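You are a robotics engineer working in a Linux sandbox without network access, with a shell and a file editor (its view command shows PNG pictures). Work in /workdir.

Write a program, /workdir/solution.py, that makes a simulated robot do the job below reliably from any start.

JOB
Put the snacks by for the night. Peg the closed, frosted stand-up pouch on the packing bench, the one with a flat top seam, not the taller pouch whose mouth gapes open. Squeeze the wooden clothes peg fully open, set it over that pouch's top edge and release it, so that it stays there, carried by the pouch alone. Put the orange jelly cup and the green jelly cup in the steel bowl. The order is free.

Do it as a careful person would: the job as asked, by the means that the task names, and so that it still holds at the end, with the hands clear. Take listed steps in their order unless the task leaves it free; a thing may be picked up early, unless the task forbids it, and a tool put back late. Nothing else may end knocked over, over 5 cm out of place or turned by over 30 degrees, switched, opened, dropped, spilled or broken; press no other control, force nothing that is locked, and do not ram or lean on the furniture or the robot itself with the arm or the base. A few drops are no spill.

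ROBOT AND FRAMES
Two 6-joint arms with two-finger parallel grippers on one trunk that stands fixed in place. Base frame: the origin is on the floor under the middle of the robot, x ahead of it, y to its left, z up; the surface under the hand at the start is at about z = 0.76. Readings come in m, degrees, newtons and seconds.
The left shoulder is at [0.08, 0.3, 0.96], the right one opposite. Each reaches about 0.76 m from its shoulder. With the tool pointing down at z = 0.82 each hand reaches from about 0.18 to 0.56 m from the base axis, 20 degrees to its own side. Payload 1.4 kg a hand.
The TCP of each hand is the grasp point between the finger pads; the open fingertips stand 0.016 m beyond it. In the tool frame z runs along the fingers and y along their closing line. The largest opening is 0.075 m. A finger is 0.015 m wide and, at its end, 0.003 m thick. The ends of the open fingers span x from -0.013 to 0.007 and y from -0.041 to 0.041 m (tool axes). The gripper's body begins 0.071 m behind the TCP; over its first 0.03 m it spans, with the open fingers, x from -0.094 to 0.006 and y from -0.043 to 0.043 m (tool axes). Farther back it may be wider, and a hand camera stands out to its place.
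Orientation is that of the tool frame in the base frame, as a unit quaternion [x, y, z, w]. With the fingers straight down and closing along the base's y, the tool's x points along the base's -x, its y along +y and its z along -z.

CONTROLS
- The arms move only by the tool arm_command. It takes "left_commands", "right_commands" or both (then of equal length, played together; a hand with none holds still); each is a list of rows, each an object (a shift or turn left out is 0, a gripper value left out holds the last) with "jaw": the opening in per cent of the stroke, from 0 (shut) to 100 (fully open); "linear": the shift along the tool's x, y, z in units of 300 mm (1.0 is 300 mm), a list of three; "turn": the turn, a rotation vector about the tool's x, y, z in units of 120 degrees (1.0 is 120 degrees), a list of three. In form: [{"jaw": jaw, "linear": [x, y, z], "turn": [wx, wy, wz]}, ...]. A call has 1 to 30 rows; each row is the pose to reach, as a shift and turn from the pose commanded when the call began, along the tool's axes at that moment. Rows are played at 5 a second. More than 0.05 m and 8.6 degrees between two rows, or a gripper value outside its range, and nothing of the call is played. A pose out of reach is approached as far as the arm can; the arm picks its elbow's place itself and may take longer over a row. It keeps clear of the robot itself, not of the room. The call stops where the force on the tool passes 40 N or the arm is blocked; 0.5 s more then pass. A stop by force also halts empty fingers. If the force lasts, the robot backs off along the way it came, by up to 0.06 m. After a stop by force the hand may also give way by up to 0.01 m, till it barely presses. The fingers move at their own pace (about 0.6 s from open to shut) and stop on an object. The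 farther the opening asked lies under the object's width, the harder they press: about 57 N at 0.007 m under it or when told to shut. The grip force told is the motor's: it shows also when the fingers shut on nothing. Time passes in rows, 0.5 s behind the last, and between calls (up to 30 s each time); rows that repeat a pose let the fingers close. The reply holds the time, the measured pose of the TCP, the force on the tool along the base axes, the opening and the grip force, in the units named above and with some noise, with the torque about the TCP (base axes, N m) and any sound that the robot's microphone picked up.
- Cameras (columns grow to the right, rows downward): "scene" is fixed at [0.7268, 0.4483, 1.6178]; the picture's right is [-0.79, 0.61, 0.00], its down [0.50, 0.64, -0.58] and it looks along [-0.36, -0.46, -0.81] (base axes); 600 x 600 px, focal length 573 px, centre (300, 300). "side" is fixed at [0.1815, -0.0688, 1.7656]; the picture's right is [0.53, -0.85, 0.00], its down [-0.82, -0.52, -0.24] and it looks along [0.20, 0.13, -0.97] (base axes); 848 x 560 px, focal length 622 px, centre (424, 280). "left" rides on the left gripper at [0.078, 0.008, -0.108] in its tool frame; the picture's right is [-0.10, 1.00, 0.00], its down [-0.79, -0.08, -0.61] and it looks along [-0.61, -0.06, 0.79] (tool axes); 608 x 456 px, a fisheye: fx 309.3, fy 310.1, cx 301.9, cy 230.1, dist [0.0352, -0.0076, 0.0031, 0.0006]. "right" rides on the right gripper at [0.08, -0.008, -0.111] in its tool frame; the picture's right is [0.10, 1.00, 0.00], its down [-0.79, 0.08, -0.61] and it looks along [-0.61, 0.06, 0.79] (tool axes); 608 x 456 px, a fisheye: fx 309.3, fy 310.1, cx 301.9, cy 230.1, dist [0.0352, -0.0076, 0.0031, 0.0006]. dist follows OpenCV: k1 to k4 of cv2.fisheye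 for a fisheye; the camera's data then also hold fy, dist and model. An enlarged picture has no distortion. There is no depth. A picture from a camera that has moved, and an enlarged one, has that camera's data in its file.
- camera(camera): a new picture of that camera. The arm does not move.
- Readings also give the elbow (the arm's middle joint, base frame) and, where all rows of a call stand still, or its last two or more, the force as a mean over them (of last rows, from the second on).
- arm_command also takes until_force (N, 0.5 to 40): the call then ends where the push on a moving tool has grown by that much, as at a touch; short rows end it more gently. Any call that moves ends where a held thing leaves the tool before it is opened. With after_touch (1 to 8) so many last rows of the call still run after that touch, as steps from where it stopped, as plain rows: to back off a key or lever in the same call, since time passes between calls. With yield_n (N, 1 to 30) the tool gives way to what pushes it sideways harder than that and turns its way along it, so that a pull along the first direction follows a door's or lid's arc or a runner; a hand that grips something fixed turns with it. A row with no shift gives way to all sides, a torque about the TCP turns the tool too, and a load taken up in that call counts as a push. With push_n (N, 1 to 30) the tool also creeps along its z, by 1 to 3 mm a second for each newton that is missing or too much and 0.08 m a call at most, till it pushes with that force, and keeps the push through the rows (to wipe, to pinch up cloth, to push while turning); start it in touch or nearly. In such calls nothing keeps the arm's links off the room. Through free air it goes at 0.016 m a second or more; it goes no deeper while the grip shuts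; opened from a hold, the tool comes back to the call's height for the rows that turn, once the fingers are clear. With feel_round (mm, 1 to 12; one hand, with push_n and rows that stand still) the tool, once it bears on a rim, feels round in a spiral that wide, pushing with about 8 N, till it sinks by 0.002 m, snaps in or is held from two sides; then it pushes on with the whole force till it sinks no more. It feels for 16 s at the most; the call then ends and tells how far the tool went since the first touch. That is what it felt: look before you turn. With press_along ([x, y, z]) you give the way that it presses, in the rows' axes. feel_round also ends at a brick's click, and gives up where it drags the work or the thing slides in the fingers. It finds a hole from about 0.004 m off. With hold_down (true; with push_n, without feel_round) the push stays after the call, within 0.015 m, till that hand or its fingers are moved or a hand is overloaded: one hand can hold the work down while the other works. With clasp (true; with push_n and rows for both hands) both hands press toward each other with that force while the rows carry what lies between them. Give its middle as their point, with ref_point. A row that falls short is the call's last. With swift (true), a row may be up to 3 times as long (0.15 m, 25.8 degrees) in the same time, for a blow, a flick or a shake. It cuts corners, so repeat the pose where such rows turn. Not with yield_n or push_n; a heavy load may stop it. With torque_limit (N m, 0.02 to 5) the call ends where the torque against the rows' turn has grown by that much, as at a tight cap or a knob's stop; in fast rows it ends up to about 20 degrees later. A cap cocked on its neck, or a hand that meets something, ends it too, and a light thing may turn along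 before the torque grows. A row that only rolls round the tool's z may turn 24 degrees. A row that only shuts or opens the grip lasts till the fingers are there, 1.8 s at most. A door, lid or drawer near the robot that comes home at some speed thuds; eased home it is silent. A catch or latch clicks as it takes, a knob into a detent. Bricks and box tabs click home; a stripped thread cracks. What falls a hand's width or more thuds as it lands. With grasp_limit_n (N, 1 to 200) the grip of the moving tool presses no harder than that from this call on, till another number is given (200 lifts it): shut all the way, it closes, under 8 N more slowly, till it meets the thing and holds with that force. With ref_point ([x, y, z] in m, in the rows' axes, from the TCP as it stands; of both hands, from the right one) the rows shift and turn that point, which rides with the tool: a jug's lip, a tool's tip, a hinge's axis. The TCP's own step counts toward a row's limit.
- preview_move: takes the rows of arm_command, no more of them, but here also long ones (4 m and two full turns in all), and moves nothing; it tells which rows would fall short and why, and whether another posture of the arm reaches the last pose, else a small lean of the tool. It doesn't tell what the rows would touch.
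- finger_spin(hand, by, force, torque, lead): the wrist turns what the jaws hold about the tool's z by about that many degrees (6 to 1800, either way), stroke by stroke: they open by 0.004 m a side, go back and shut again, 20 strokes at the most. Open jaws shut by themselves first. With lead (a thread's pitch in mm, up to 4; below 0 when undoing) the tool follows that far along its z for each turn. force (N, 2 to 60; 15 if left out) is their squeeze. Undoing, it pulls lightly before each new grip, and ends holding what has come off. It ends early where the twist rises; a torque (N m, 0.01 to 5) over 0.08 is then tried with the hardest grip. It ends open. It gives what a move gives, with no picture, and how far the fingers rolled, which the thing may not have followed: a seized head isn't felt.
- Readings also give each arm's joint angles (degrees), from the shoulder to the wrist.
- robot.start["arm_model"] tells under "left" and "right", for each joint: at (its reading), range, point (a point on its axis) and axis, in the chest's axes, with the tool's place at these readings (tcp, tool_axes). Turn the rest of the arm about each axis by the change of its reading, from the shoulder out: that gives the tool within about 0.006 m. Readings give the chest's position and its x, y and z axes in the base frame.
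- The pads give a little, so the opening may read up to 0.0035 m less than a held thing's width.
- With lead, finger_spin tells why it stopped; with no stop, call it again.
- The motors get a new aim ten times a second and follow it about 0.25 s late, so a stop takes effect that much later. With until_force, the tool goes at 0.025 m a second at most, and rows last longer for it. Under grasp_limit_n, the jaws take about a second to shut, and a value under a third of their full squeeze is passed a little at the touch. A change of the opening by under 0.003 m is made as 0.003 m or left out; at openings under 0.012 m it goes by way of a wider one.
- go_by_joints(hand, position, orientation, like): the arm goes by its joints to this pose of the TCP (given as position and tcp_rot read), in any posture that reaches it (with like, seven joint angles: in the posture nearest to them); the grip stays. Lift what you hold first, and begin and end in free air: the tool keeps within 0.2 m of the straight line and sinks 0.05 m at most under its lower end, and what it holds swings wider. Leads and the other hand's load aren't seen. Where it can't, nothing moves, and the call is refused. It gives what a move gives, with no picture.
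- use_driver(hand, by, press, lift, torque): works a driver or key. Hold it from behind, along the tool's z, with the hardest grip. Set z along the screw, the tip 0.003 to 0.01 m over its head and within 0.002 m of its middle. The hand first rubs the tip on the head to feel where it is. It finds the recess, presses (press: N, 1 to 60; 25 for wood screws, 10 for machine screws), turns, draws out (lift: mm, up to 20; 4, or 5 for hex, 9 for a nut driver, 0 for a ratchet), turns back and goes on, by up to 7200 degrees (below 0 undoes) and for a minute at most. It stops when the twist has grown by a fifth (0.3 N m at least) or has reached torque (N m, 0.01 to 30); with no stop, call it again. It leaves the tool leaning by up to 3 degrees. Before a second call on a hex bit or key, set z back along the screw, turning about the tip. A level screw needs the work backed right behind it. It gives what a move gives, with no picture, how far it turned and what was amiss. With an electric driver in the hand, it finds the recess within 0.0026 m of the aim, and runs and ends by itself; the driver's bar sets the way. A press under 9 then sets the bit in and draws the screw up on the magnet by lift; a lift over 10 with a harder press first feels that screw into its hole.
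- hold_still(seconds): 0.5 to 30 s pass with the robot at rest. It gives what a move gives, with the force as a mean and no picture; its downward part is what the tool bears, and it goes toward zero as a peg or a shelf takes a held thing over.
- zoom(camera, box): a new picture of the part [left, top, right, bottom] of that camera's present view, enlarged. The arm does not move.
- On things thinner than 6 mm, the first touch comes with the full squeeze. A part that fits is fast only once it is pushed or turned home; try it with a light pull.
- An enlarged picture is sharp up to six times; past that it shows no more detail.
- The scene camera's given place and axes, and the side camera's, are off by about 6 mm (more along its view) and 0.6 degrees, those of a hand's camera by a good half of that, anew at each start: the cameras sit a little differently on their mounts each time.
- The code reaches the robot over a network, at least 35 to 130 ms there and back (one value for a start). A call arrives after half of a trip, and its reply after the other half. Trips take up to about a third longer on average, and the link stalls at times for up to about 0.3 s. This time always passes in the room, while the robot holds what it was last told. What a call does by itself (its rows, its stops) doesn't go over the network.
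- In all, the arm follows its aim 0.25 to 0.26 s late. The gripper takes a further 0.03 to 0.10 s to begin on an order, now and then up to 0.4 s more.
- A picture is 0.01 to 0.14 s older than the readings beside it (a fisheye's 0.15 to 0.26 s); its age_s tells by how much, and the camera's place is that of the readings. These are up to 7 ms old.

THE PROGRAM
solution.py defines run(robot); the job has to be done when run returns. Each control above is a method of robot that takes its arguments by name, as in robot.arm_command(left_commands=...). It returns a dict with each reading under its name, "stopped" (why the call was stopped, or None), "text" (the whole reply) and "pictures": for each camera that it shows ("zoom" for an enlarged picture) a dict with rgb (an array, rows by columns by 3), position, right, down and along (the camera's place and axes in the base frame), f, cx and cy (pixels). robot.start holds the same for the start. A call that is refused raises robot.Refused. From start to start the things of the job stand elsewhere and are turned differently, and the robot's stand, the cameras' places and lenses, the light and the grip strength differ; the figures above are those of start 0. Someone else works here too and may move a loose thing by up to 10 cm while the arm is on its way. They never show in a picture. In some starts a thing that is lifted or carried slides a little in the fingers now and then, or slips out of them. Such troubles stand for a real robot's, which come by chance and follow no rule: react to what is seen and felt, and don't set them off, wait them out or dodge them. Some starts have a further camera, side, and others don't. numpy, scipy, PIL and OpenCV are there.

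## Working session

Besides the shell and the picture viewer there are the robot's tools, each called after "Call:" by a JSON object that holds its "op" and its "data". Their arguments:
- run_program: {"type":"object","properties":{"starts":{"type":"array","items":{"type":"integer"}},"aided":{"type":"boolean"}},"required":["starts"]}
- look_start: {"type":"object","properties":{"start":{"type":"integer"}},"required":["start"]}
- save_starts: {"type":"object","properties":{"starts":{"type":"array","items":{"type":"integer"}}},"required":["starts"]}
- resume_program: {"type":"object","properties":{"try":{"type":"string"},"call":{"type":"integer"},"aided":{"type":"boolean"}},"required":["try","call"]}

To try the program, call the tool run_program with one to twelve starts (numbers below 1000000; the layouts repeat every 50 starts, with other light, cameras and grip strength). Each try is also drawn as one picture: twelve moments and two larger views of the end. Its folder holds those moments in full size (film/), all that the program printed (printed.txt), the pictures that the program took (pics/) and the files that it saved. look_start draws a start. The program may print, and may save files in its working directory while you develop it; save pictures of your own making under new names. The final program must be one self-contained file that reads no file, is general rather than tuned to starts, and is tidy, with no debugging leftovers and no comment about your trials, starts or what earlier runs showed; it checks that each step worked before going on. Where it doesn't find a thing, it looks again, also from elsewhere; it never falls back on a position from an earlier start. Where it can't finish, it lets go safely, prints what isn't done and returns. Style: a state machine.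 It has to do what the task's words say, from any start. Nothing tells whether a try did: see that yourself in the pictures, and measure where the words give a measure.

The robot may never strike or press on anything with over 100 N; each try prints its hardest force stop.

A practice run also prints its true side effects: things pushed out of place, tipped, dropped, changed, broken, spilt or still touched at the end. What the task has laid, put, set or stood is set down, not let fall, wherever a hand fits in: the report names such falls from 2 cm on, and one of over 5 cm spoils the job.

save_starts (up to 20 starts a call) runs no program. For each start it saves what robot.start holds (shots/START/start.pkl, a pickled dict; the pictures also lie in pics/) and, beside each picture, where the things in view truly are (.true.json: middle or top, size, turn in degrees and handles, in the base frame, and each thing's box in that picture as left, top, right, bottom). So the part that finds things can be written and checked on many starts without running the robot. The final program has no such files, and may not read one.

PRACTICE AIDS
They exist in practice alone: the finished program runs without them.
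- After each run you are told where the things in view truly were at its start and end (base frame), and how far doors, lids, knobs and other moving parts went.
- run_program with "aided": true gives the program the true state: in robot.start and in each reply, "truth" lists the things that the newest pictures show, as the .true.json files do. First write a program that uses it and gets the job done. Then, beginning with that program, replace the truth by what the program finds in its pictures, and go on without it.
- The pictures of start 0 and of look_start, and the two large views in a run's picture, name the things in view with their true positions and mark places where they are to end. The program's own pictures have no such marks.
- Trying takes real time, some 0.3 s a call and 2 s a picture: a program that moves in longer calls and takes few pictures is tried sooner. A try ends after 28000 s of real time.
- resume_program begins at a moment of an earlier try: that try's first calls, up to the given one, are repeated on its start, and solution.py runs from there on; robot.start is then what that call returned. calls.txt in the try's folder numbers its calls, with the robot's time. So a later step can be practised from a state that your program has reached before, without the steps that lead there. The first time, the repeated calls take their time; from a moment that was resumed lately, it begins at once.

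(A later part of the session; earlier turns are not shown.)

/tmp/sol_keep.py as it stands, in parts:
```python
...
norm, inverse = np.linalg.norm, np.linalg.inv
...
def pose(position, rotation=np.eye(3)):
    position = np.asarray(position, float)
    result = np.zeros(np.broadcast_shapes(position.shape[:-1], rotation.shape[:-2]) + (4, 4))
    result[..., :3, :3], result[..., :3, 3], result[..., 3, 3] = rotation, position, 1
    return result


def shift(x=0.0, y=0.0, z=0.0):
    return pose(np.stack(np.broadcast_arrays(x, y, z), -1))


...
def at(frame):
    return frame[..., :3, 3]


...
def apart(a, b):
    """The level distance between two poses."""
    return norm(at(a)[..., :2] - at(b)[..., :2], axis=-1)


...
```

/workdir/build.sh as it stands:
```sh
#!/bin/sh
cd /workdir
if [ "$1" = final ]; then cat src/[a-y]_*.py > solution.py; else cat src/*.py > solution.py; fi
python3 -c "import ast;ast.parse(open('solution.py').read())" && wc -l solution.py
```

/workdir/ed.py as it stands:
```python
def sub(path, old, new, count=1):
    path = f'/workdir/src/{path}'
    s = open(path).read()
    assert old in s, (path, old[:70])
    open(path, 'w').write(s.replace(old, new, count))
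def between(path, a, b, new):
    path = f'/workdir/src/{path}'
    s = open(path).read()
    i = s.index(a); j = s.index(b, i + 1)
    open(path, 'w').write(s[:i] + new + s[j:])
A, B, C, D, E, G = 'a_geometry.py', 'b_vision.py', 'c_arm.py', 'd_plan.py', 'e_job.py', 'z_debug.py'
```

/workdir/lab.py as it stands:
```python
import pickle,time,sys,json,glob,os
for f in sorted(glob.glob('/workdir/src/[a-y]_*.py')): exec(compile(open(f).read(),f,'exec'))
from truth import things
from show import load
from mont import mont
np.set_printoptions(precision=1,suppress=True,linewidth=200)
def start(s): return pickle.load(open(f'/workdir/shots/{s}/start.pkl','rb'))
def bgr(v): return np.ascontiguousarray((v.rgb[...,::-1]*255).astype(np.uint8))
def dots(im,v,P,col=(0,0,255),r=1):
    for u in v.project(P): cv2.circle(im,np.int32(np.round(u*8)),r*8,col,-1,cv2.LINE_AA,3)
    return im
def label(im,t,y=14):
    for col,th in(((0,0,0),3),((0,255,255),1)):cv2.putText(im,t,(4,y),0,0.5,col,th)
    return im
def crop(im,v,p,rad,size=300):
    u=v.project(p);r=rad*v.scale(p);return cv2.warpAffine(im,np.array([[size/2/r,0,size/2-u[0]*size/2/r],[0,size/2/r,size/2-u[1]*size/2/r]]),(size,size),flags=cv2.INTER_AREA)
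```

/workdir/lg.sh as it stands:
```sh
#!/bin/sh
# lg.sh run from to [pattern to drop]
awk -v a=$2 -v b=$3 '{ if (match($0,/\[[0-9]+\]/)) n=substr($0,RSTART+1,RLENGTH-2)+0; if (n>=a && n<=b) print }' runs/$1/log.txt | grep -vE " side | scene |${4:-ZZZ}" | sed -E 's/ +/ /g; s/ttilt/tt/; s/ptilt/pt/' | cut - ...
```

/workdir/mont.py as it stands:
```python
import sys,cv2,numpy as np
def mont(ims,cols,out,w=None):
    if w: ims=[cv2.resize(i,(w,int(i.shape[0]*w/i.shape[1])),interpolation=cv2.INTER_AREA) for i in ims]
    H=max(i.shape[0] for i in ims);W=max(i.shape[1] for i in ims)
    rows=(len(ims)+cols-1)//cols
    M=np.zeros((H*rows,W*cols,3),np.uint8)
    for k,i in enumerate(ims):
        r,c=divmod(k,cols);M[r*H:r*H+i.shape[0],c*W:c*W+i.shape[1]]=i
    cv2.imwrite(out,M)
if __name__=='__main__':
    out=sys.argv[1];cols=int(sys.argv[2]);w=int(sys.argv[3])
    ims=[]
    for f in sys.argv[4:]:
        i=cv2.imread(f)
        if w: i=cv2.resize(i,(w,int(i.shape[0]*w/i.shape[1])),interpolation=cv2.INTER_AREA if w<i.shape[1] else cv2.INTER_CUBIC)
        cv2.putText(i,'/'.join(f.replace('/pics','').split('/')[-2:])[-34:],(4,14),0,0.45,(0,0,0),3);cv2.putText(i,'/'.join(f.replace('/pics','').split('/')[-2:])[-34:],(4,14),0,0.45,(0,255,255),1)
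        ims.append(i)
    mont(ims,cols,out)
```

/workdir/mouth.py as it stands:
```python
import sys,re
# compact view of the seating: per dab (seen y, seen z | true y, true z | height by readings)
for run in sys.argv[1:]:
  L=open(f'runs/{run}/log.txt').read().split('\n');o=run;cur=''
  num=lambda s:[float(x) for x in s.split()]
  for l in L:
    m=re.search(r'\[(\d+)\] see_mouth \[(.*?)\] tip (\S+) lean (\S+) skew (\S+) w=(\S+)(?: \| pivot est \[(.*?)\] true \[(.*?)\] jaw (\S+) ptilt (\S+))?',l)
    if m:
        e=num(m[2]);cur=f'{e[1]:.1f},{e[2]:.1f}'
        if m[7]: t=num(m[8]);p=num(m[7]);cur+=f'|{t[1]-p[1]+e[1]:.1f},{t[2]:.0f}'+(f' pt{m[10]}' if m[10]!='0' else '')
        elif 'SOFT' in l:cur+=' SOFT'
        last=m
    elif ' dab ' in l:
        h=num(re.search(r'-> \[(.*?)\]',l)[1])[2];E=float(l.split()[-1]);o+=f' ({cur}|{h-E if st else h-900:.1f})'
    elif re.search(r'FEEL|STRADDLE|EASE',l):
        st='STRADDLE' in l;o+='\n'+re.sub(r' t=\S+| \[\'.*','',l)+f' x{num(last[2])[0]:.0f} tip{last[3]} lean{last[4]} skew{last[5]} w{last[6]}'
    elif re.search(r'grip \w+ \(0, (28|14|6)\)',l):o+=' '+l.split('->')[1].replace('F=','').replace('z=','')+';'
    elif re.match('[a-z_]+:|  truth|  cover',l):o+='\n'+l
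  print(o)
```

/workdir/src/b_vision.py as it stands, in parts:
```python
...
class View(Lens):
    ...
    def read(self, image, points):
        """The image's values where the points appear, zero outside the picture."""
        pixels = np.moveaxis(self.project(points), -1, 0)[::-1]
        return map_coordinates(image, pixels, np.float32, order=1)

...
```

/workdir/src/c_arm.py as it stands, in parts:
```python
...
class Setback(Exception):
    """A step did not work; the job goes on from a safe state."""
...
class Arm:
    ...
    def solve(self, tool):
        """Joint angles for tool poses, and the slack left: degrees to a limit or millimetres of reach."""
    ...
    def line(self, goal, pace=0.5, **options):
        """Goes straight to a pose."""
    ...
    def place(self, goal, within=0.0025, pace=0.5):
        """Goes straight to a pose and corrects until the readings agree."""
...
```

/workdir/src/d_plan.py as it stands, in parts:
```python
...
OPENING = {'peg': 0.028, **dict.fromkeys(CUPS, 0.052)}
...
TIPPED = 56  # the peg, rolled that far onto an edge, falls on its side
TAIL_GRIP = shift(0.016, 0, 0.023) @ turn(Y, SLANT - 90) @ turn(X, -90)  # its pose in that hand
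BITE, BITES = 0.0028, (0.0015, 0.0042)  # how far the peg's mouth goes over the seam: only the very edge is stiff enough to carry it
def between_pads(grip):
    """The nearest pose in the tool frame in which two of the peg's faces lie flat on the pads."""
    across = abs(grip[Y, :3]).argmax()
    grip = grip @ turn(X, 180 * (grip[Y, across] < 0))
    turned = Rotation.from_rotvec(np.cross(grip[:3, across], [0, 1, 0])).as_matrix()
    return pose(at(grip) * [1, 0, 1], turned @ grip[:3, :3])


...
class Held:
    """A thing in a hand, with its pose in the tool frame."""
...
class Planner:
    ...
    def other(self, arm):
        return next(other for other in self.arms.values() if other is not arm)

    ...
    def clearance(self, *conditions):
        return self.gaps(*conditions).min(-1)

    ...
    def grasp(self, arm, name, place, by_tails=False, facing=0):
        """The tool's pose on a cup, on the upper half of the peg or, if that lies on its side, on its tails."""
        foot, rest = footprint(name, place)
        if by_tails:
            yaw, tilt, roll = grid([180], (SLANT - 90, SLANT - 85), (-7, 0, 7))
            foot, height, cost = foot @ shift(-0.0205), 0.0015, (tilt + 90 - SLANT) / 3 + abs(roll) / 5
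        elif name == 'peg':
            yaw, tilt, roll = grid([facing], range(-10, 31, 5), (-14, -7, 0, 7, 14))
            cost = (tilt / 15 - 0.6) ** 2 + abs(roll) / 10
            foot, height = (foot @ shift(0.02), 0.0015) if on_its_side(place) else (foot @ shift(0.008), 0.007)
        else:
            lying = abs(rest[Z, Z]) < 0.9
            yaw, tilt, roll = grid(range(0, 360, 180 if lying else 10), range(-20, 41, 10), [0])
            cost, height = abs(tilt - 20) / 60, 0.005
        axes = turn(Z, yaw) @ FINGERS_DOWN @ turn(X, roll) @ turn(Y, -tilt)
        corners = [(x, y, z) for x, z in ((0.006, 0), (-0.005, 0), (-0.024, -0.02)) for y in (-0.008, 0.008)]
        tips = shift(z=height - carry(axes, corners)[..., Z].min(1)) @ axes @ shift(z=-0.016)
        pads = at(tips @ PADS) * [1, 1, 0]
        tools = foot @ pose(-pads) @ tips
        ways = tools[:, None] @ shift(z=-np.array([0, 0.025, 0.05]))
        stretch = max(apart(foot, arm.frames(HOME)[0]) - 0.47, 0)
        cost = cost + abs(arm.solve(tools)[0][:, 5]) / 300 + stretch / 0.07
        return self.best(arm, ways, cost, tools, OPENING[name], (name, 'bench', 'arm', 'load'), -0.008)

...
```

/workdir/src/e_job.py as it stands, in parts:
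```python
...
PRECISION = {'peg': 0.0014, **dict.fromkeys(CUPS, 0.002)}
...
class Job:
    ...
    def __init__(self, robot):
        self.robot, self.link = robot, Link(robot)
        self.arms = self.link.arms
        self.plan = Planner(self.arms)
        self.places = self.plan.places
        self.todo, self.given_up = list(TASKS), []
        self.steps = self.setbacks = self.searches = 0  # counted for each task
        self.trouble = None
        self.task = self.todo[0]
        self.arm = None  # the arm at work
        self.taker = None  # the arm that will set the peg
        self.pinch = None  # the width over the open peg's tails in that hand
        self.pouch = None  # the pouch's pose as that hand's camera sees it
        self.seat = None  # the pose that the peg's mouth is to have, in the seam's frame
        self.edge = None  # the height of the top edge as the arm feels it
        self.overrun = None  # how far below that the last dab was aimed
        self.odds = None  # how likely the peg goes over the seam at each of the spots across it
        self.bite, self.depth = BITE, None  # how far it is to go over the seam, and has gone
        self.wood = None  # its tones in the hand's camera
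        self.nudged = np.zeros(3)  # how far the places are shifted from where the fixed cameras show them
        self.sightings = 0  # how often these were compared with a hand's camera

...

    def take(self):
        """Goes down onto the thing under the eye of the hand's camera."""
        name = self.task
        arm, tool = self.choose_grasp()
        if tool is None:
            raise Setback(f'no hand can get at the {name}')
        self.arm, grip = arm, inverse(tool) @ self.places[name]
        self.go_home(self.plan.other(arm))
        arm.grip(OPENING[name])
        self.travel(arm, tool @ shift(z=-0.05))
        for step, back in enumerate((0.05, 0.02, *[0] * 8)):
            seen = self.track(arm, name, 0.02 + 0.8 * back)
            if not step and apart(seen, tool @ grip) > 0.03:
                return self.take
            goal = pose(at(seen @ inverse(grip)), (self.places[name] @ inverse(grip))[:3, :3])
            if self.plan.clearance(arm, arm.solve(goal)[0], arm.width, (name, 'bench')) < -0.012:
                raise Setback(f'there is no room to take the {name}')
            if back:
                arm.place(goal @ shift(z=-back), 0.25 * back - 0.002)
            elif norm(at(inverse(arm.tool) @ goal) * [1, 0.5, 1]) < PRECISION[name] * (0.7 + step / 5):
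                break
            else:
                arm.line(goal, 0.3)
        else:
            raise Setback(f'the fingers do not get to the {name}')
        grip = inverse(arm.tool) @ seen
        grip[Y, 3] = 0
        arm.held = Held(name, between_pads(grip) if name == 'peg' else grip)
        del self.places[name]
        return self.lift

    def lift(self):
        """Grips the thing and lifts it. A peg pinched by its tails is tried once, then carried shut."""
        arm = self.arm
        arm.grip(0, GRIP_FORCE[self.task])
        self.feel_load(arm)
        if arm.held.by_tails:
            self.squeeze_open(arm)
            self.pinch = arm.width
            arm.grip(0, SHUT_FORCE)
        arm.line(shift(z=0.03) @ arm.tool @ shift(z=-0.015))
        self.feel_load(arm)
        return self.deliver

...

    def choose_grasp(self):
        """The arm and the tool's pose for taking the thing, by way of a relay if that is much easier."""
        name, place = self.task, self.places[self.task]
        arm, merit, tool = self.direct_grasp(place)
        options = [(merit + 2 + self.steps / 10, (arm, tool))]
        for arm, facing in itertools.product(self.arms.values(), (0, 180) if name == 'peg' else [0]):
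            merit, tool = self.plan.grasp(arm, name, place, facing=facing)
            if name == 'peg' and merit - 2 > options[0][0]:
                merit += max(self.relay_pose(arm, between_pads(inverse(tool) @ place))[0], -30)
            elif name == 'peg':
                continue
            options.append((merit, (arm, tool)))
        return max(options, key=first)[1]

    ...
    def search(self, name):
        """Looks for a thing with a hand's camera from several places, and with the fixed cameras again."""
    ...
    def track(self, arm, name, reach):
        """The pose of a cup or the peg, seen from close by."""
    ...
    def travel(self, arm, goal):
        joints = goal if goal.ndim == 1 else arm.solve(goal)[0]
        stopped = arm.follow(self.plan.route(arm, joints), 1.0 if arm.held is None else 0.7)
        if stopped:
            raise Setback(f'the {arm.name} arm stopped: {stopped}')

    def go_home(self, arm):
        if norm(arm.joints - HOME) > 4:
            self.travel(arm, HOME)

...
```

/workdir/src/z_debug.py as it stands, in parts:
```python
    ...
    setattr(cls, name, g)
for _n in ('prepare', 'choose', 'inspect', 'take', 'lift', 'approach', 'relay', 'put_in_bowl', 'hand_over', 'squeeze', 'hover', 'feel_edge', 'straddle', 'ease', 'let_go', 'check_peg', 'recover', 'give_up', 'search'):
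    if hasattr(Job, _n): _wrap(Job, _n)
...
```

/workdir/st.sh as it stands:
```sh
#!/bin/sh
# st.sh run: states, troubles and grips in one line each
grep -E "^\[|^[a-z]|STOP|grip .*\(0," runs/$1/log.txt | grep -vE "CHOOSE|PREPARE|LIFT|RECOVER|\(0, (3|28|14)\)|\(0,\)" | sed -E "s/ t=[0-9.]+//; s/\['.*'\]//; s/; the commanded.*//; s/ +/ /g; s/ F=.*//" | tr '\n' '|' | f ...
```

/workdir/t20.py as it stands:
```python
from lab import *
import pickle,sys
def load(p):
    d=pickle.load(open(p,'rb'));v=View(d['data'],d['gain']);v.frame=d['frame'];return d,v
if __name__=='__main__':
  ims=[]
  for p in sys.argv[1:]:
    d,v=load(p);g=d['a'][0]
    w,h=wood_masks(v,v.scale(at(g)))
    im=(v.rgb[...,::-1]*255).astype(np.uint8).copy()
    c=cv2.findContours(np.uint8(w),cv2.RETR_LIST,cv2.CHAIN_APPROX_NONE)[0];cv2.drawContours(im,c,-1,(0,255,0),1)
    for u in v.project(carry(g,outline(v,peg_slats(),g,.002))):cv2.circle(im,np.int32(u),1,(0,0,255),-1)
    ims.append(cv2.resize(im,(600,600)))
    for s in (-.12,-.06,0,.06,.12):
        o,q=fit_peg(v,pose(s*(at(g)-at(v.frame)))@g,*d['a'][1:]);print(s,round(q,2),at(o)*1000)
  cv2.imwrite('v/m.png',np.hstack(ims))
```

```bash
cd /workdir; cat > p1.py <<'E'
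from ed import *
between(E,'    def take(self):','    def lift(self):','''    def take(self):
        """Brings the open fingers near the thing under the eye of the hand's camera."""
        name = self.task
        arm, tool = self.choose_grasp()
        if tool is None:
            raise Setback(f'no hand can get at the {name}')
        self.arm, self.grip = arm, inverse(tool) @ self.places[name]
        self.go_home(self.plan.other(arm))
        arm.grip(OPENING[name])
        self.travel(arm, tool @ shift(z=-0.05))
        for back in (0.05, 0.02):
            seen = self.track(arm, name, 0.02 + 0.8 * back)
            if back > 0.02 and apart(seen, tool @ self.grip) > 0.03:
                return self.take
            arm.place(self.grasp_on(seen) @ shift(z=-back), 0.25 * back - 0.002)
        return self.close_in

    def close_in(self):
        """Corrects until the fingers stand beside the thing, as low as the bench lets them."""
        arm, name, above = self.arm, self.task, 1.0
        for step in range(8):
            seen = self.track(arm, name, 0.02)
            goal = self.grasp_on(seen)
            if norm(at(inverse(arm.tool) @ goal) * [1, 0.5, 1]) < PRECISION[name] * (1.1 + step / 5):
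                grip = inverse(arm.tool) @ seen
                grip[Y, 3] = 0
                arm.held = Held(name, between_pads(grip) if name == 'peg' else grip)
                del self.places[name]
                return self.lift
            above, before = (at(arm.tool) - at(goal))[Z], above
            if max(before - 0.001, 0.0015) < above < 0.006 and before > 0.0015:
                self.grip = inverse(shift(z=above) @ goal) @ goal @ self.grip
                goal = shift(z=2 * above) @ goal
            arm.line(goal, 0.3)
        raise Setback(f'the fingers do not get to the {name}')

''')
sub(E,'''    def choose_grasp(self):''','''    def grasp_on(self, seen):
        """The tool's pose for the chosen grip on the thing where the hand's camera sees it."""
        arm, name = self.arm, self.task
        tool = pose(at(seen @ inverse(self.grip)), (self.places[name] @ inverse(self.grip))[:3, :3])
        if self.plan.clearance(arm, arm.solve(tool)[0], arm.width, (name, 'bench')) < -0.012:
            raise Setback(f'there is no room to take the {name}')
        return tool

    def choose_grasp(self):''')
sub(E,'''        self.taker = None  # the arm''','''        self.grip = None  # the pose that the thing is to have in its hand
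        self.taker = None  # the arm''')
sub(D,"foot @ shift(-0.0205), 0.0015,","foot @ shift(-0.0205), 0.003,")
sub(D,"(foot @ shift(0.02), 0.0015)","(foot @ shift(0.02), 0.0025)")
sub(D,"TAIL_GRIP = shift(0.016, 0, 0.023)","TAIL_GRIP = shift(0.0155, 0, 0.025)")
sub(G,"'take', 'lift'","'take', 'close_in', 'lift'")
E
python3 p1.py; sed -i 's/CHOOSE|PREPARE|/CHOOSE|PREPARE|CLOSE_IN|/' st.sh; ./build.sh; ./st.sh 095_start112;  ./lg.sh 095_start69 55 62 | head -20
```

```text
1787 solution.py
[9] INSPECT None|[17] TAKE right| [31] grip right (0, 18) -> 0.0276|[32] PUT_IN_BOWL right|[52] INSPECT right|[60] TAKE right| [71] grip right (0, 18) -> 0.0263|[72] PUT_IN_BOWL right|[91] INSPECT right|[98] TAKE left|take: the peg is not where it was|[110] INSPECT left|[117] TAKE left| [128] grip left (0, 200) -> 0.009|[129] RELAY left|[140] INSPECT left|[147] TAKE left| [161] grip left (0, 200) -> 0.0074|[166] APPROACH left|[168] HOVER left|[180] FEEL_EDGE left|[195] STRADDLE left|[202] EASE left|[207] STRADDLE left|[220] EASE left|[225] STRADDLE left|[234] EASE left| [236] grip left (0, 6) -> 0.0098|[236] LET_GO left|[239] CHECK_PEG left|
 [55] #44 right orange q=0.92 at [357.4 145.7 764.6] err [-0.6 12.7 4.6] yaw 117.8 tt 0 intool [ 33.7 13.2 208.1] up [ 1.4 2.2 57.2]
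 [55] trim_cameras [-8.6 16.6 0. ]
[55] t=73.8 TAKE ['orange', 'peg'] right
 [56] grip right (0.052,) -> 0.0519 F=0.1
 [58] #45 right orange q=0.00 at [357.4 145.7 760. ] err [ 5.4 72.7 0. ] yaw 120.8 tt 0 intool [ 5.7 0.6 77.7] up [ 0. 0. 57.3]
 [58] #46 right orange q=1.00 at [351. 84.3 763.8] err [-1. 11.3 3.8] yaw 120.9 tt 0 intool [ 57. -25. 54.2] up [ 0.9 1.9 57.3]
take: the orange is not where it was
[58] t=81.7 RECOVER ['orange', 'peg'] right
[59] t=86.6 CHOOSE ['orange', 'peg'] right
```

Call:
{"op": "run_program", "data": {"starts": [20,21,22,23], "aided": true}}

```text
start 20: the program ran to its end; ended at 351 s after 213 calls; force stops 0; side effects: none; picture: runs/096_start20/film.png
truly, at the start (base frame, m): clothes peg jaw middle [0.522, 0.078, 0.769], turned to -0.0 degrees (shut 0.0, open 12.0); clothes peg middle [0.52, 0.082, 0.763], turned -66.0 degrees; green wafer roll pouch middle [0.656, 0.102, 0.84], turned -53.0 degrees; jelly cup middle [0.456, 0.054, 0.771], turned -99.0 degrees; steel mixing bowl middle [0.676, -0.166, 0.805], turned 35.0 degrees; jelly cup middle [0.422, -0.086, 0.771], turned -158.0 degrees; sealer timer dial middle [0.561, -0.415, 0.791], turned to 0.0 degrees (shut 0.0, open 240.0); memo pad middle [0.579, 0.28, 0.764], turned -110.0 degrees; clear wrapper middle [0.621, 0.311, 0.76], its own corners [[0.588, 0.349, 0.76], [0.58, 0.28, 0.76], [0.655, 0.272, 0.76], [0.662, 0.341, 0.76]], 100% lying open; sealer arm middle [0.713, -0.42, 0.902], turned to -0.0 degrees (shut 0.0, open 20.0); heat sealer middle [0.73, -0.42, 0.809], turned -90.0 degrees; tea carton flap middle [0.727, 0.162, 0.768], turned to 52.0 degrees (shut 0.0, open 88.0); foil tea packet middle [0.795, 0.167, 0.77], turned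 94.0 degrees; tea carton middle [0.793, 0.167, 0.772], turned 94.0 degrees
truly, at the end (base frame, m): clothes peg jaw middle [0.623, 0.139, 0.949], turned to 3.6 degrees (shut 0.0, open 12.0); clothes peg middle [0.629, 0.143, 0.953], turned 132.0 degrees; green wafer roll pouch middle [0.656, 0.102, 0.84], turned -53.0 degrees; jelly cup middle [0.682, -0.191, 0.775], turned -106.0 degrees; steel mixing bowl middle [0.677, -0.168, 0.805], turned 35.0 degrees; jelly cup middle [0.657, -0.156, 0.775], turned -178.0 degrees; sealer timer dial middle [0.561, -0.415, 0.791], turned to 0.0 degrees (shut 0.0, open 240.0); memo pad middle [0.579, 0.28, 0.764], turned -110.0 degrees; sealer arm middle [0.713, -0.42, 0.902], turned to -0.0 degrees (shut 0.0, open 20.0); clear wrapper middle [0.621, 0.311, 0.76], its own corners [[0.588, 0.349, 0.76], [0.58, 0.28, 0.76], [0.655, 0.272, 0.76], [0.662, 0.341, 0.76]], 100% lying open
truly, parts that move: clothes peg jaw turns from 0 (shut) to 12 (open) degrees: -0 at the start, -0 to 12 on the way, 3.6 at the end; sealer timer dial turns from 0 (shut) to 240 (open) degrees: 0 at the start, 0 to 0 on the way, 0 at the end; sealer arm turns from 0 (shut) to 20 (open) degrees: -0 at the start, -0 to -0 on the way, -0 at the end; tea carton flap turns from 0 (shut) to 88 (open) degrees: 52 at the start, 52 to 52 on the way, 52 at the end
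no side
take: the orange is not where it was
All done.

start 21: the program ran to its end; ended at 324 s after 188 calls; force stops 0; side effects: none; picture: runs/096_start21/film.png
truly, at the start (base frame, m): clothes peg jaw middle [0.428, -0.01, 0.769], turned to -0.0 degrees (shut 0.0, open 12.0); clothes peg middle [0.424, -0.012, 0.763], turned 30.0 degrees; green wafer roll pouch middle [0.557, 0.031, 0.84], turned 31.0 degrees; jelly cup middle [0.402, 0.076, 0.771], turned -82.0 degrees; steel mixing bowl middle [0.476, -0.237, 0.805], turned 113.0 degrees; jelly cup middle [0.282, -0.322, 0.771], turned 170.0 degrees; memo pad middle [0.529, 0.23, 0.764], turned -110.0 degrees; clear wrapper middle [0.571, 0.261, 0.76], its own corners [[0.538, 0.299, 0.76], [0.53, 0.23, 0.76], [0.605, 0.222, 0.76], [0.612, 0.291, 0.76]], 100% lying open; sealer timer dial middle [0.511, -0.465, 0.791], turned to 0.0 degrees (shut 0.0, open 240.0); sealer arm middle [0.663, -0.47, 0.902], turned to -0.0 degrees (shut 0.0, open 20.0); heat sealer middle [0.68, -0.47, 0.809], turned -90.0 degrees; tea carton flap middle [0.677, 0.112, 0.768], turned to 52.0 degrees (shut 0.0, open 88.0); foil tea packet middle [0.745, 0.117, 0.77], turned 94.0 degrees; tea carton middle [0.743, 0.117, 0.772], turned 94.0 degrees; spiral biscuit middle [0.802, 0.363, 0.791], turned 128.0 degrees; spiral biscuit middle [0.807, 0.337, 0.777], turned 137.0 degrees
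truly, at the end (base frame, m): clothes peg jaw middle [0.517, 0.008, 0.95], turned to 3.5 degrees (shut 0.0, open 12.0); clothes peg middle [0.521, 0.004, 0.955], turned -145.0 degrees; green wafer roll pouch middle [0.557, 0.031, 0.84], turned 31.0 degrees; jelly cup middle [0.487, -0.256, 0.775], turned -30.0 degrees; steel mixing bowl middle [0.476, -0.237, 0.805], turned 113.0 degrees; jelly cup middle [0.464, -0.224, 0.775], turned -174.0 degrees; sealer timer dial middle [0.511, -0.465, 0.791], turned to 0.0 degrees (shut 0.0, open 240.0); memo pad middle [0.529, 0.23, 0.764], turned -110.0 degrees; sealer arm middle [0.663, -0.47, 0.902], turned to -0.0 degrees (shut 0.0, open 20.0); clear wrapper middle [0.571, 0.261, 0.76], its own corners [[0.538, 0.299, 0.76], [0.53, 0.23, 0.76], [0.605, 0.222, 0.76], [0.612, 0.291, 0.76]], 100% lying open; heat sealer middle [0.68, -0.47, 0.809], turned -90.0 degrees
truly, parts that move: clothes peg jaw turns from 0 (shut) to 12 (open) degrees: -0 at the start, -0 to 12 on the way, 3.5 at the end; sealer timer dial turns from 0 (shut) to 240 (open) degrees: 0 at the start, 0 to 0 on the way, 0 at the end; sealer arm turns from 0 (shut) to 20 (open) degrees: -0 at the start, -0 to -0 on the way, -0 at the end; tea carton flap turns from 0 (shut) to 88 (open) degrees: 52 at the start, 52 to 52 on the way, 52 at the end
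no side
All done.

start 22: the program ran to its end; ended at 737 s after 435 calls; force stops 0; side effects: peg was dropped, not set down; picture: runs/096_start22/film.png
truly, at the start (base frame, m): clothes peg jaw middle [0.4, -0.084, 0.769], turned to -0.0 degrees (shut 0.0, open 12.0); clothes peg middle [0.396, -0.082, 0.763], turned -23.0 degrees; green wafer roll pouch middle [0.604, 0.025, 0.84], turned -121.0 degrees; jelly cup middle [0.292, -0.01, 0.771], turned 32.0 degrees; steel mixing bowl middle [0.658, -0.204, 0.805], turned 42.0 degrees; jelly cup middle [0.244, -0.189, 0.771], turned -96.0 degrees; memo pad middle [0.529, 0.23, 0.764], turned -110.0 degrees; clear wrapper middle [0.571, 0.261, 0.76], its own corners [[0.538, 0.299, 0.76], [0.53, 0.23, 0.76], [0.605, 0.222, 0.76], [0.612, 0.291, 0.76]], 100% lying open; sealer timer dial middle [0.511, -0.465, 0.791], turned to 0.0 degrees (shut 0.0, open 240.0); sealer arm middle [0.663, -0.47, 0.902], turned to -0.0 degrees (shut 0.0, open 20.0); heat sealer middle [0.68, -0.47, 0.809], turned -90.0 degrees; tea carton flap middle [0.677, 0.112, 0.768], turned to 52.0 degrees (shut 0.0, open 88.0); tea carton middle [0.743, 0.117, 0.772], turned 94.0 degrees; spiral biscuit middle [0.802, 0.363, 0.791], turned 128.0 degrees; spiral biscuit middle [0.801, 0.36, 0.778], turned -111.0 degrees; spiral biscuit middle [0.807, 0.337, 0.777], turned 137.0 degrees
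truly, at the end (base frame, m): clothes peg jaw middle [0.756, -0.087, 0.763], turned to -0.0 degrees (shut 0.0, open 12.0); clothes peg middle [0.751, -0.087, 0.769], turned 0.0 degrees; green wafer roll pouch middle [0.604, 0.025, 0.84]; jelly cup middle [0.676, -0.222, 0.775], turned 9.0 degrees; steel mixing bowl middle [0.658, -0.204, 0.805], turned 42.0 degrees; jelly cup middle [0.646, -0.19, 0.775], turned -176.0 degrees; sealer timer dial middle [0.511, -0.465, 0.791], turned to 0.0 degrees (shut 0.0, open 240.0); memo pad middle [0.529, 0.23, 0.764], turned -110.0 degrees; sealer arm middle [0.663, -0.47, 0.902], turned to -0.0 degrees (shut 0.0, open 20.0); clear wrapper middle [0.571, 0.261, 0.76], its own corners [[0.538, 0.299, 0.76], [0.53, 0.23, 0.76], [0.605, 0.222, 0.76], [0.612, 0.291, 0.76]], 100% lying open; heat sealer middle [0.68, -0.47, 0.809], turned -90.0 degrees
truly, parts that move: clothes peg jaw turns from 0 (shut) to 12 (open) degrees: -0 at the start, -0 to 12 on the way, -0 at the end; sealer timer dial turns from 0 (shut) to 240 (open) degrees: 0 at the start, 0 to 0 on the way, 0 at the end; sealer arm turns from 0 (shut) to 20 (open) degrees: -0 at the start, -0 to -0 on the way, -0 at the end; tea carton flap turns from 0 (shut) to 88 (open) degrees: 52 at the start, 52 to 52 on the way, 52 at the end
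s not where it was
inspect: the peg is not where it was
inspect: the peg is not where it was
inspect: the peg is not where it was
inspect: the peg is not where it was
inspect: the peg is not where it was
inspect: the peg is not where it was
inspect: the peg is not where it was
inspect: the peg is not where it was
inspect: the peg is not where it was
inspect: the peg is not where it was
inspect: the peg is not where it was
inspect: the peg is not where it was
Not done: the peg on the closed pouch

start 23: the program ran to its end; ended at 413 s after 224 calls; force stops 0; side effects: none; picture: runs/096_start23/film.png
truly, at the start (base frame, m): clothes peg jaw middle [0.336, -0.004, 0.769], turned to -0.0 degrees (shut 0.0, open 12.0); clothes peg middle [0.34, -0.007, 0.763], turned 141.0 degrees; green wafer roll pouch middle [0.491, 0.129, 0.84], turned 37.0 degrees; jelly cup middle [0.429, 0.326, 0.771], turned 108.0 degrees; steel mixing bowl middle [0.725, -0.091, 0.805], turned -104.0 degrees; jelly cup middle [0.437, -0.076, 0.771], turned 65.0 degrees; sealer timer dial middle [0.561, -0.365, 0.791], turned to 0.0 degrees (shut 0.0, open 240.0); memo pad middle [0.579, 0.33, 0.764], turned -110.0 degrees; clear wrapper middle [0.621, 0.361, 0.76], its own corners [[0.588, 0.399, 0.76], [0.58, 0.33, 0.76], [0.655, 0.322, 0.76], [0.662, 0.391, 0.76]], 100% lying open; sealer arm middle [0.713, -0.37, 0.902], turned to -0.0 degrees (shut 0.0, open 20.0); heat sealer middle [0.73, -0.37, 0.809], turned -90.0 degrees; tea carton flap middle [0.727, 0.212, 0.768], turned to 52.0 degrees (shut 0.0, open 88.0); foil tea packet middle [0.795, 0.217, 0.77], turned 94.0 degrees; tea carton middle [0.793, 0.217, 0.772], turned 94.0 degrees
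truly, at the end (base frame, m): clothes peg jaw middle [0.458, 0.1, 0.949], turned to 3.8 degrees (shut 0.0, open 12.0); clothes peg middle [0.454, 0.106, 0.953], turned -138.0 degrees; green wafer roll pouch middle [0.491, 0.129, 0.84], turned 37.0 degrees; jelly cup middle [0.74, -0.069, 0.776], turned 53.0 degrees; steel mixing bowl middle [0.725, -0.091, 0.805], turned -104.0 degrees; jelly cup middle [0.748, -0.103, 0.775], turned 58.0 degrees; sealer timer dial middle [0.561, -0.365, 0.791], turned to 0.0 degrees (shut 0.0, open 240.0); memo pad middle [0.579, 0.33, 0.764], turned -110.0 degrees; sealer arm middle [0.713, -0.37, 0.902], turned to -0.0 degrees (shut 0.0, open 20.0); clear wrapper middle [0.621, 0.361, 0.76], its own corners [[0.588, 0.399, 0.76], [0.58, 0.33, 0.76], [0.655, 0.322, 0.76], [0.662, 0.391, 0.76]], 100% lying open
truly, parts that move: clothes peg jaw turns from 0 (shut) to 12 (open) degrees: -0 at the start, -0 to 12 on the way, 3.8 at the end; sealer timer dial turns from 0 (shut) to 240 (open) degrees: 0 at the start, 0 to 0 on the way, 0 at the end; sealer arm turns from 0 (shut) to 20 (open) degrees: -0 at the start, -0 to -0 on the way, -0 at the end; tea carton flap turns from 0 (shut) to 88 (open) degrees: 52 at the start, 52 to 52 on the way, 52 at the end
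no side
All done.
```

```bash
cd /workdir; ./st.sh 096_start22 | cut -c1-1500; python3 mouth.py 096_start22 | cut -c1-1500
```

```text
no side|[9] INSPECT None|[17] TAKE right| [28] grip right (0, 18) -> 0.0242|[29] PUT_IN_BOWL right|[48] INSPECT right|[55] TAKE right| [64] grip right (0, 18) -> 0.0267|[65] PUT_IN_BOWL right|[83] INSPECT right|[90] TAKE right| [99] grip right (0, 200) -> 0.0092|[100] RELAY right|[112] INSPECT right|[119] TAKE right| [128] grip right (0, 200) -> 0.0078|[133] APPROACH right|[135] HOVER right|[146] FEEL_EDGE right|feel_edge: the pouch's top edge is not to be felt| STOP stopped in row 11 (right hand): the held thing left the tool|recover: the right arm stopped: stopped in row 11 (right hand): the held thing left the tool|[195] INSPECT right|inspect: the peg is not where it was|[204] INSPECT right|inspect: the peg is not where it was|[213] INSPECT right|inspect: the peg is not where it was|[222] INSPECT right|inspect: the peg is not where it was|[231] INSPECT right|inspect: the peg is not where it was|[240] INSPECT right|inspect: the peg is not where it was|[249] INSPECT right|inspect: the peg is not where it was|[258] INSPECT right|inspect: the peg is not where it was|[267] INSPECT right|inspect: the peg is not where it was|[276] INSPECT right|inspect: the peg is not where it was|[285] INSPECT right|inspect: the peg is not where it was|[294] INSPECT right|inspect: the peg is not where it was|[303] INSPECT right|inspect: the peg is not where it was|[312] INSPECT right|inspect: the peg is not where it was|[321] INSPECT right|inspect: the peg is not where it was|[330] INSPECT right
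096_start22  0.008 30.8 767.4;  0.008 31.2 767.2;  0.0078 25.4 962.2;  0.0077 30.7 961.8;
[146] FEEL_EDGE x44 tip0.1 lean2.8 skew0.2 w0.0077 (6.1,4.7|7.2,5|19.3) (6.1,6.1|7.6,7|20.5) (5.9,4.1|7.4,4|17.8) (6.1,1.7|6.7,2|15.6) (5.7,0.5|5.8,0|14.1) (5.3,1.5|6.3,0|14.2) (5.1,-0.8|5.7,0|13.5) (6.1,-0.4|7.6,0|12.7) (5.7,-0.8|6.7,0|12.6) (5.5,0.6|6.2,-1|14.0) (4.8,-0.2|5.5,-1|14.0) (5.9,0.4|6.3,-2|13.8) (4.2,1.0|4.2,-2|14.0) (5.0,1.1|5.0,-4|14.8) (5.9,1.1|6.0,-4|14.1) (6.3,-0.2|5.9,-5|12.1) (5.7,-3.3|5.1,-8|9.5) (6.2,-3.0|5.1,-10|7.2) (6.0,-3.9|5.8,-10|8.9) (5.9,-6.4|5.6,-14|4.7)
feel_edge: the pouch's top edge is not to be felt
recover: the right arm stopped: stopped in row 11 (right hand): the held thing left the tool; the commanded pose is now the measured one
inspect: the peg is not where it was
inspect: the peg is not where it was
inspect: the peg is not where it was
inspect: the peg is not where it was
inspect: the peg is not where it was
inspect: the peg is not where it was
inspect: the peg is not where it was
inspect: the peg is not where it was
inspect: the peg is not where it was
inspect: the peg is not where it was
inspect: the peg is not where it was
inspect: the peg is not where it was
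inspect: the peg is not where it was
inspect: the peg is not where it was
inspect: the peg is not where it was
inspect: the peg is not where it was
inspect: the peg is not where it was
inspect: the peg is not where it was
inspect: the peg is not where it was
inspect: the peg is not where it was
inspect: the peg is not where it was
inspect: the peg is not where it was
inspect: the peg is not where it was
inspect: the peg is not where it was
inspect: the peg is not where it was
inspect: the peg is not where it was
inspect: the peg is not where it was
```

```bash
cd /workdir; ./lg.sh 096_start22 146 194 "pouch q" 220 | sed -E 's/\| pivot est.*true/true/; s/#[0-9]+ right //; s/at .* intool/intool/' | cut -c1-150 | grep -v dab
```

```text
 [146] peg q=0.95 intool [17.6 1. 26. ] up [-57.1 4.1 2.1]
 [146] see_mouth [44.4 6.5 11.9] tip 0.1 lean 2.8 skew 0.2 w=0.0077 true [45.3 7.4 13. ] jaw 12.0 pt 0
[146] t=220.9 FEEL_EDGE ['peg'] right
 [147] peg q=0.96 intool [17.6 1. 25.9] up [-57.1 4.3 1.9]
 [147] see_mouth [44.6 6.6 11.9] tip 0.3 lean 2.8 skew 0.5 w=0.0077 true [45.3 7.4 13. ] jaw 12.0 pt 0
 [149] peg q=1.00 intool [17.6 1. 25.9] up [-57. 5.3 2.5]
 [149] see_mouth [44.6 6.1 4.7] tip -0.2 lean 3.8 skew 0.3 w=0.0077 true [45.3 7.4 5. ] jaw 12.0 pt 0
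 [151] peg q=0.98 intool [17.7 0.7 26. ] up [-57. 5.4 2.2]
 [151] see_mouth [45.5 6.1 6.1] tip 0.2 lean 4.0 skew 0.4 w=0.0077 true [45.3 7.4 7. ] jaw 12.0 pt 0
 [153] peg q=1.00 intool [17.8 1.1 26.1] up [-57. 5.7 2.3]
 [153] see_mouth [45.7 5.9 4.1] tip 0.1 lean 4.5 skew 0.4 w=0.0077 true [45.3 7.4 4. ] jaw 12.0 pt 0
 [155] peg q=0.99 intool [17.9 0.9 26.1] up [-57. 5.5 2.4]
 [155] see_mouth [45.4 6.1 1.7] tip -0.2 lean 4.3 skew 0.6 w=0.0077 true [44.5 6.9 2. ] jaw 12.0 pt 0
 [157] peg q=1.00 intool [17.8 0.9 26. ] up [-56.9 5.8 2.4]
 [157] see_mouth [45.5 5.7 0.5] tip -0.4 lean 4.6 skew 0.6 w=0.0077 true [44.6 6.1 0. ] jaw 12.0 pt 0
 [159] peg q=0.99 intool [17.6 0.9 25.8] up [-56.9 6. 2.6]
 [159] see_mouth [44.6 5.3 1.5] tip -0.2 lean 4.5 skew 0.5 w=0.0077 true [43.6 6.4 0. ] jaw 12.0 pt 0
 [161] peg q=0.98 intool [18.2 1. 26.1] up [-56.9 6.2 2.7]
 [161] see_mouth [44.7 5.1 -0.8] tip -0.4 lean 4.8 skew 0.7 w=0.0077 true [44.9 6. 0. ] jaw 12.0 pt 0
 [163] peg q=1.00 intool [18.8 1. 26.1] up [-56.9 6.3 2.6]
 [163] see_mouth [44.8 6.1 -0.4] tip -0.4 lean 5.2 skew 0.5 w=0.0077 true [44. 7.8 0. ] jaw 12.0 pt 0
 [165] peg q=0.99 intool [18.9 1.2 25.9] up [-56.8 6.7 2.6]
 [165] see_mouth [45.2 5.7 -0.8] tip -0.4 lean 5.5 skew 0.3 w=0.0077 true [44.5 6.9 0. ] jaw 12.0 pt 0
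 [167] peg q=0.87 intool [17.2 1.2 25.2] up [-56.9 6. 2.9]
 [167] see_mouth [42.9 5.5 0.6] tip -0.7 lean 4.8 skew 0.3 w=0.0077 true [45.5 6.6 -1. ] jaw 12.0 pt 0
 [169] peg q=0.83 intool [16.6 1.4 24.8] up [-56.9 6.1 3.2]
 [169] see_mouth [42.6 4.8 -0.2] tip -0.8 lean 4.8 skew -0.3 w=0.0077 true [46.8 6.1 -1. ] jaw 12.0 pt 0
 [171] peg q=0.81 intool [16.5 1.7 24.8] up [-56.9 6. 3.3]
 [171] see_mouth [42.7 5.9 0.4] tip -1.0 lean 4.8 skew -0.4 w=0.0077 true [46.4 7. -2. ] jaw 12.0 pt 0
 [173] peg q=0.77 intool [16. 1.1 24.4] up [-56.8 5.6 4.5]
 [173] see_mouth [43.7 4.2 1. ] tip -2.4 lean 4.5 skew 0.6 w=0.0077 true [48.2 5.7 -2. ] jaw 12.0 pt 0
 [175] peg q=0.77 intool [14.1 0.8 23.2] up [-56.7 6. 5.3]
 [175] see_mouth [43.4 5. 1.1] tip -3.1 lean 5.1 skew 1.7 w=0.0077 true [48.6 7. -4. ] jaw 12.0 pt 0
 [177] peg q=0.78 intool [14.4 1.1 23.5] up [-56.7 6.3 5.3]
 [177] see_mouth [46. 5.9 1.1] tip -3.3 lean 5.3 skew 1.5 w=0.0077 true [50.4 8. -4. ] jaw 12.0 pt 0
 [179] peg q=0.77 intool [14.9 1.1 23.8] up [-56.7 6.3 5.4]
 [179] see_mouth [46.5 6.3 -0.2] tip -3.3 lean 5.5 skew 1.7 w=0.0077 true [50.4 8. -5. ] jaw 12.0 pt 0
 [181] peg q=0.78 intool [14.5 1.3 23.6] up [-56.7 6.4 5.7]
 [181] see_mouth [46.3 5.7 -3.3] tip -3.7 lean 5.5 skew 1.5 w=0.0076 true [51.7 7.5 -8. ] jaw 12.0 pt 0
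 [183] peg q=0.75 intool [16.3 0.9 24.7] up [-56.6 6.2 6. ]
 [183] see_mouth [44.7 6.2 -3. ] tip -3.8 lean 5.0 skew 1.5 w=0.0076 true [ 51.7 7.5 -10. ] jaw 12.0 pt 0
 [185] peg q=0.77 intool [13.3 1. 22.8] up [-56.6 6.6 5.7]
 [185] see_mouth [46. 6. -3.9] tip -3.5 lean 5.7 skew 1.0 w=0.0076 true [ 52.6 8. -10. ] jaw 12.0 pt 0
 [187] peg q=0.74 intool [13.5 0.9 22.9] up [-56.6 6.9 6. ]
 [187] see_mouth [47.2 5.9 -6.4] tip -3.8 lean 5.8 skew 1.3 w=0.0076 true [ 52.6 8. -14. ] jaw 12.0 pt 0
feel_edge: the pouch's top edge is not to be felt
[187] t=358.2 RECOVER ['peg'] right
 [188] line right left [-0.5 0.8 -0.7 -0.1 -0.2 -0.4] F=[-3.4, -0.8, -0.9] w=0.0073
 [189] grip right (0, 3) -> 0.0115 F=6.1 z=944.7
 [189] onto_bench right -1.15
 STOP stopped in row 11 (right hand): the held thing left the tool; the commanded pose is now the measured one
 SOUND ['heard: thud']
recover: the right arm stopped: stopped in row 11 (right hand): the held thing left the tool; the commanded pose is now the measured one
[190] t=367.0 RECOVER ['peg'] right
 [191] grip right (0.044,) -> 0.0437 F=0.1
[192] t=372.1 CHOOSE ['peg'] right
```

```bash
cd /workdir; ls runs/096_start22/film runs/096_start22/pics | head -20; sed -n 185,196p runs/096_start22/calls.txt | cut -c1-200; ls runs/096_start22/pics | sed -n 95,125p | tr '\n' ' '; ./lg.sh 096_start22 190 204 "ZZZ" 200 | head; grep -A12 "^\[192\]" runs/096_start22/log.txt | cut -c1-170
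```

```text
runs/096_start22/film:
00_0s.png
01_78s.png
02_324s.png
03_433s.png
04_487s.png
05_541s.png
06_596s.png
07_623s.png
08_649s.png
09_676s.png
10_716s.png
11_737s.png

runs/096_start22/pics:
000_left.json
000_left.png
000_right.json
000_right.png
000_scene.json
185 351.3 s zoom
186 358.2 s arm_command
187 358.4 s zoom
188 361.6 s arm_command
189 362.8 s arm_command
190 367.0 s arm_command
191 368.5 s arm_command
192 372.1 s arm_command
193 372.2 s camera
194 372.5 s zoom
195 373.6 s zoom
196 378.8 s arm_command
099_zoom.json 099_zoom.png 101_scene.json 101_scene.png 102_zoom.json 102_zoom.png 103_zoom.json 103_zoom.png 104_right.json 104_right.png 105_zoom.json 105_zoom.png 106_zoom.json 106_zoom.png 110_zoom.json 110_zoom.png 111_zoom.json 111_zoom.png 113_zoom.json 113_zoom.png 115_zoom.json 115_zoom.png 130_scene.json 130_scene.png 131_zoom.json 131_zoom.png 132_zoom.json 132_zoom.png 134_scene.json 134_scene.png 135_zoom.json [190] t=367.0 RECOVER ['peg'] right
 [191] grip right (0.044,) -> 0.0437 F=0.1
[192] t=372.1 CHOOSE ['peg'] right
[195] t=372.1 INSPECT ['peg'] right
 [195] choose_taker right
 [195] vantage left -8.55
 [195] vantage right -4.18
inspect: the peg is not where it was
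[200] t=378.8 RECOVER ['peg'] right
[201] t=386.1 CHOOSE ['peg'] right
[192] t=372.1 CHOOSE ['peg'] right
  [193] #143 scene bowl q=1.00 at [ 659.  -205.2  852.3] err [ 1.  -1.2  2.3] yaw -41.6 ttilt 0
  [194] #144 scene pouch q=1.00 at [605.   25.9 869. ]
  [195] #145 scene peg q=1.00 at [750.6 -88.7 766.5] err [-0.4 -1.7 -5.5] yaw 0.2 ttilt 180
[195] t=372.1 INSPECT ['peg'] right
  [195] choose_taker right
  [195] vantage left -8.55
  [195] vantage right -4.18
  [197] #146 scene bowl q=0.89 at [ 659.  -205.   852.5] err [ 1.  -1.   2.5] yaw -42.3 ttilt 0
  [198] #147 scene pouch q=1.00 at [605.5  26.3 869.7]
  [199] #148 scene peg q=1.00 at [750.3 -89.1 765.8] err [-0.7 -2.1 -6.2] yaw 0.1 ttilt 180
inspect: the peg is not where it was
[200] t=378.8 RECOVER ['peg'] right
```

```bash
cd /workdir; python3 mont.py v/m.png 3 520 runs/096_start22/pics/171_zoom.png runs/096_start22/pics/187_zoom.png runs/096_start22/pics/193_scene.png runs/096_start22/pics/194_zoom.png runs/096_start22/pics/200_right.png runs/096_start22/pics/197_scene.png 2>&1 | tail -1; ls runs/096_start22/pics | grep -E "^(17[0-2]|18[6-9]|19|20[0-1])" | grep png | tr '\n' ' '
```

```text
AttributeError: 'NoneType' object has no attribute 'shape'
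170_zoom.png 171_zoom.png 186_zoom.png 188_zoom.png 190_zoom.png 193_zoom.png 195_zoom.png 197_zoom.png 200_zoom.png 
```

View /workdir/v/m.png

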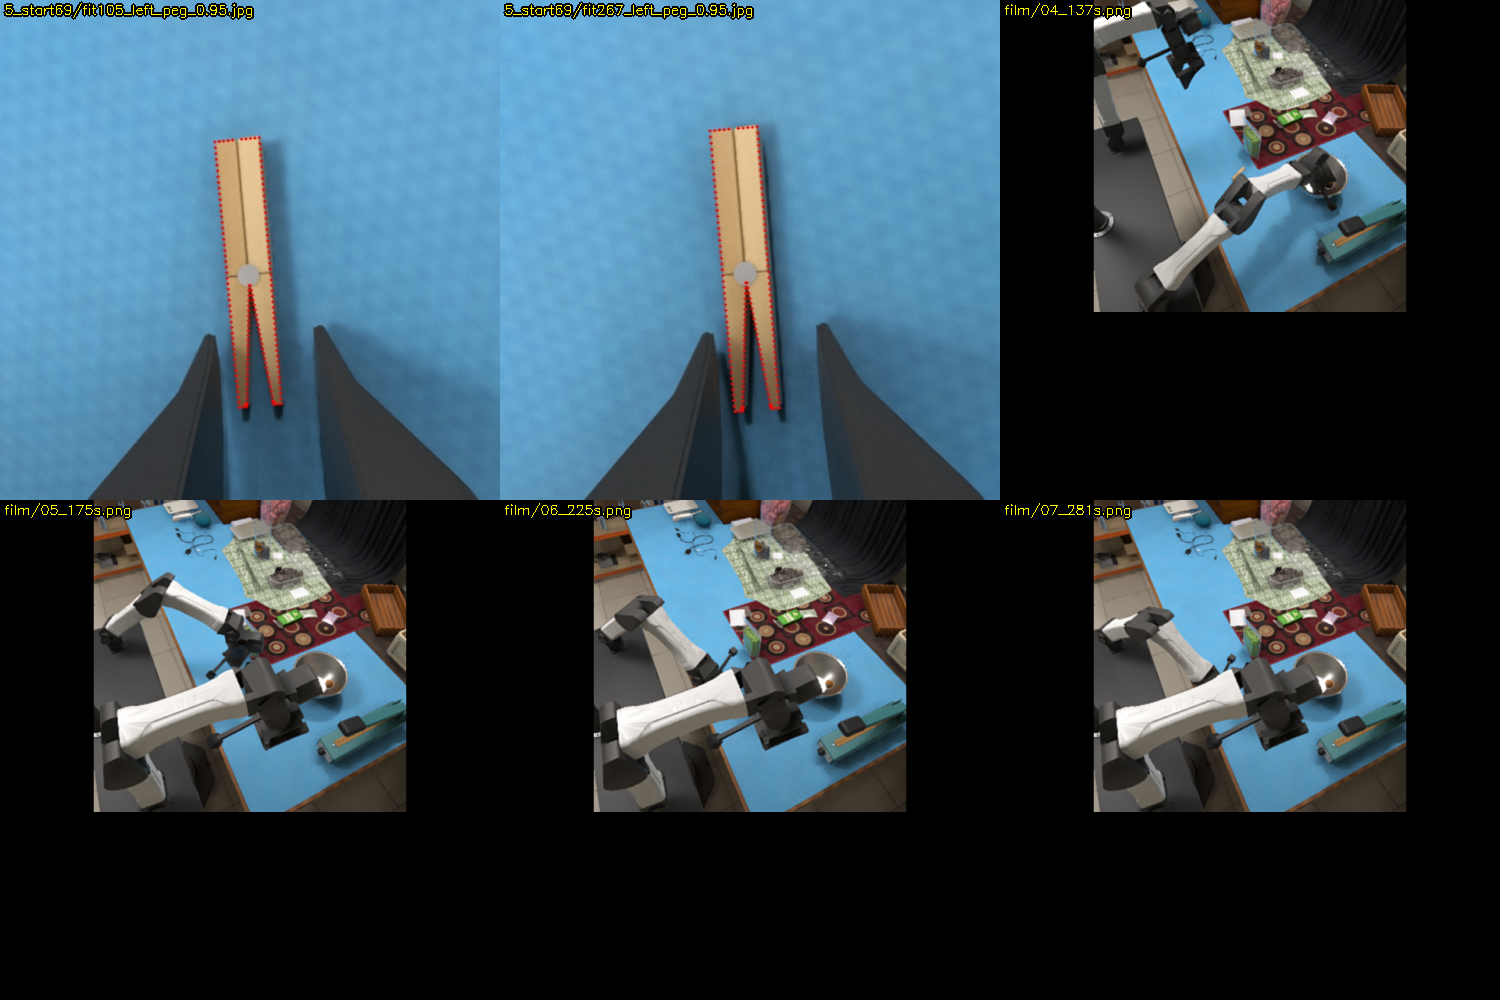

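```bash
cd /workdir; grep -E "\[(155|165|167|175|187)\] #.*pouch" runs/096_start22/log.txt | cut -c1-40; cat > t54.py <<'E'
from t20 import *
import re
L=open('runs/096_start22/log.txt').read()
ims=[]
for n in (155,165,167,175,187):
    k=re.search(r'\[%d\] #(\d+) right pouch'%n,L)[1]
    d,v=load('runs/096_start22/fit%03d.pkl'%int(k)); ims.append(label(cv2.resize(bgr(v),(520,520)),str(n)))
ims.append(cv2.resize(cv2.imread('runs/096_start22/film/03_433s.png'),(520,520)))
cv2.imwrite('v/m.png',np.vstack([np.hstack(ims[:3]),np.hstack(ims[3:])]))
E
python3 t54.py
```

```text
  [155] #110 right pouch q=0.94 at [600.
  [165] #120 right pouch q=0.94 at [600.
  [167] #122 right pouch q=0.94 at [600.
  [175] #130 right pouch q=0.88 at [600.
  [187] #142 right pouch q=0.75 at [600.
```

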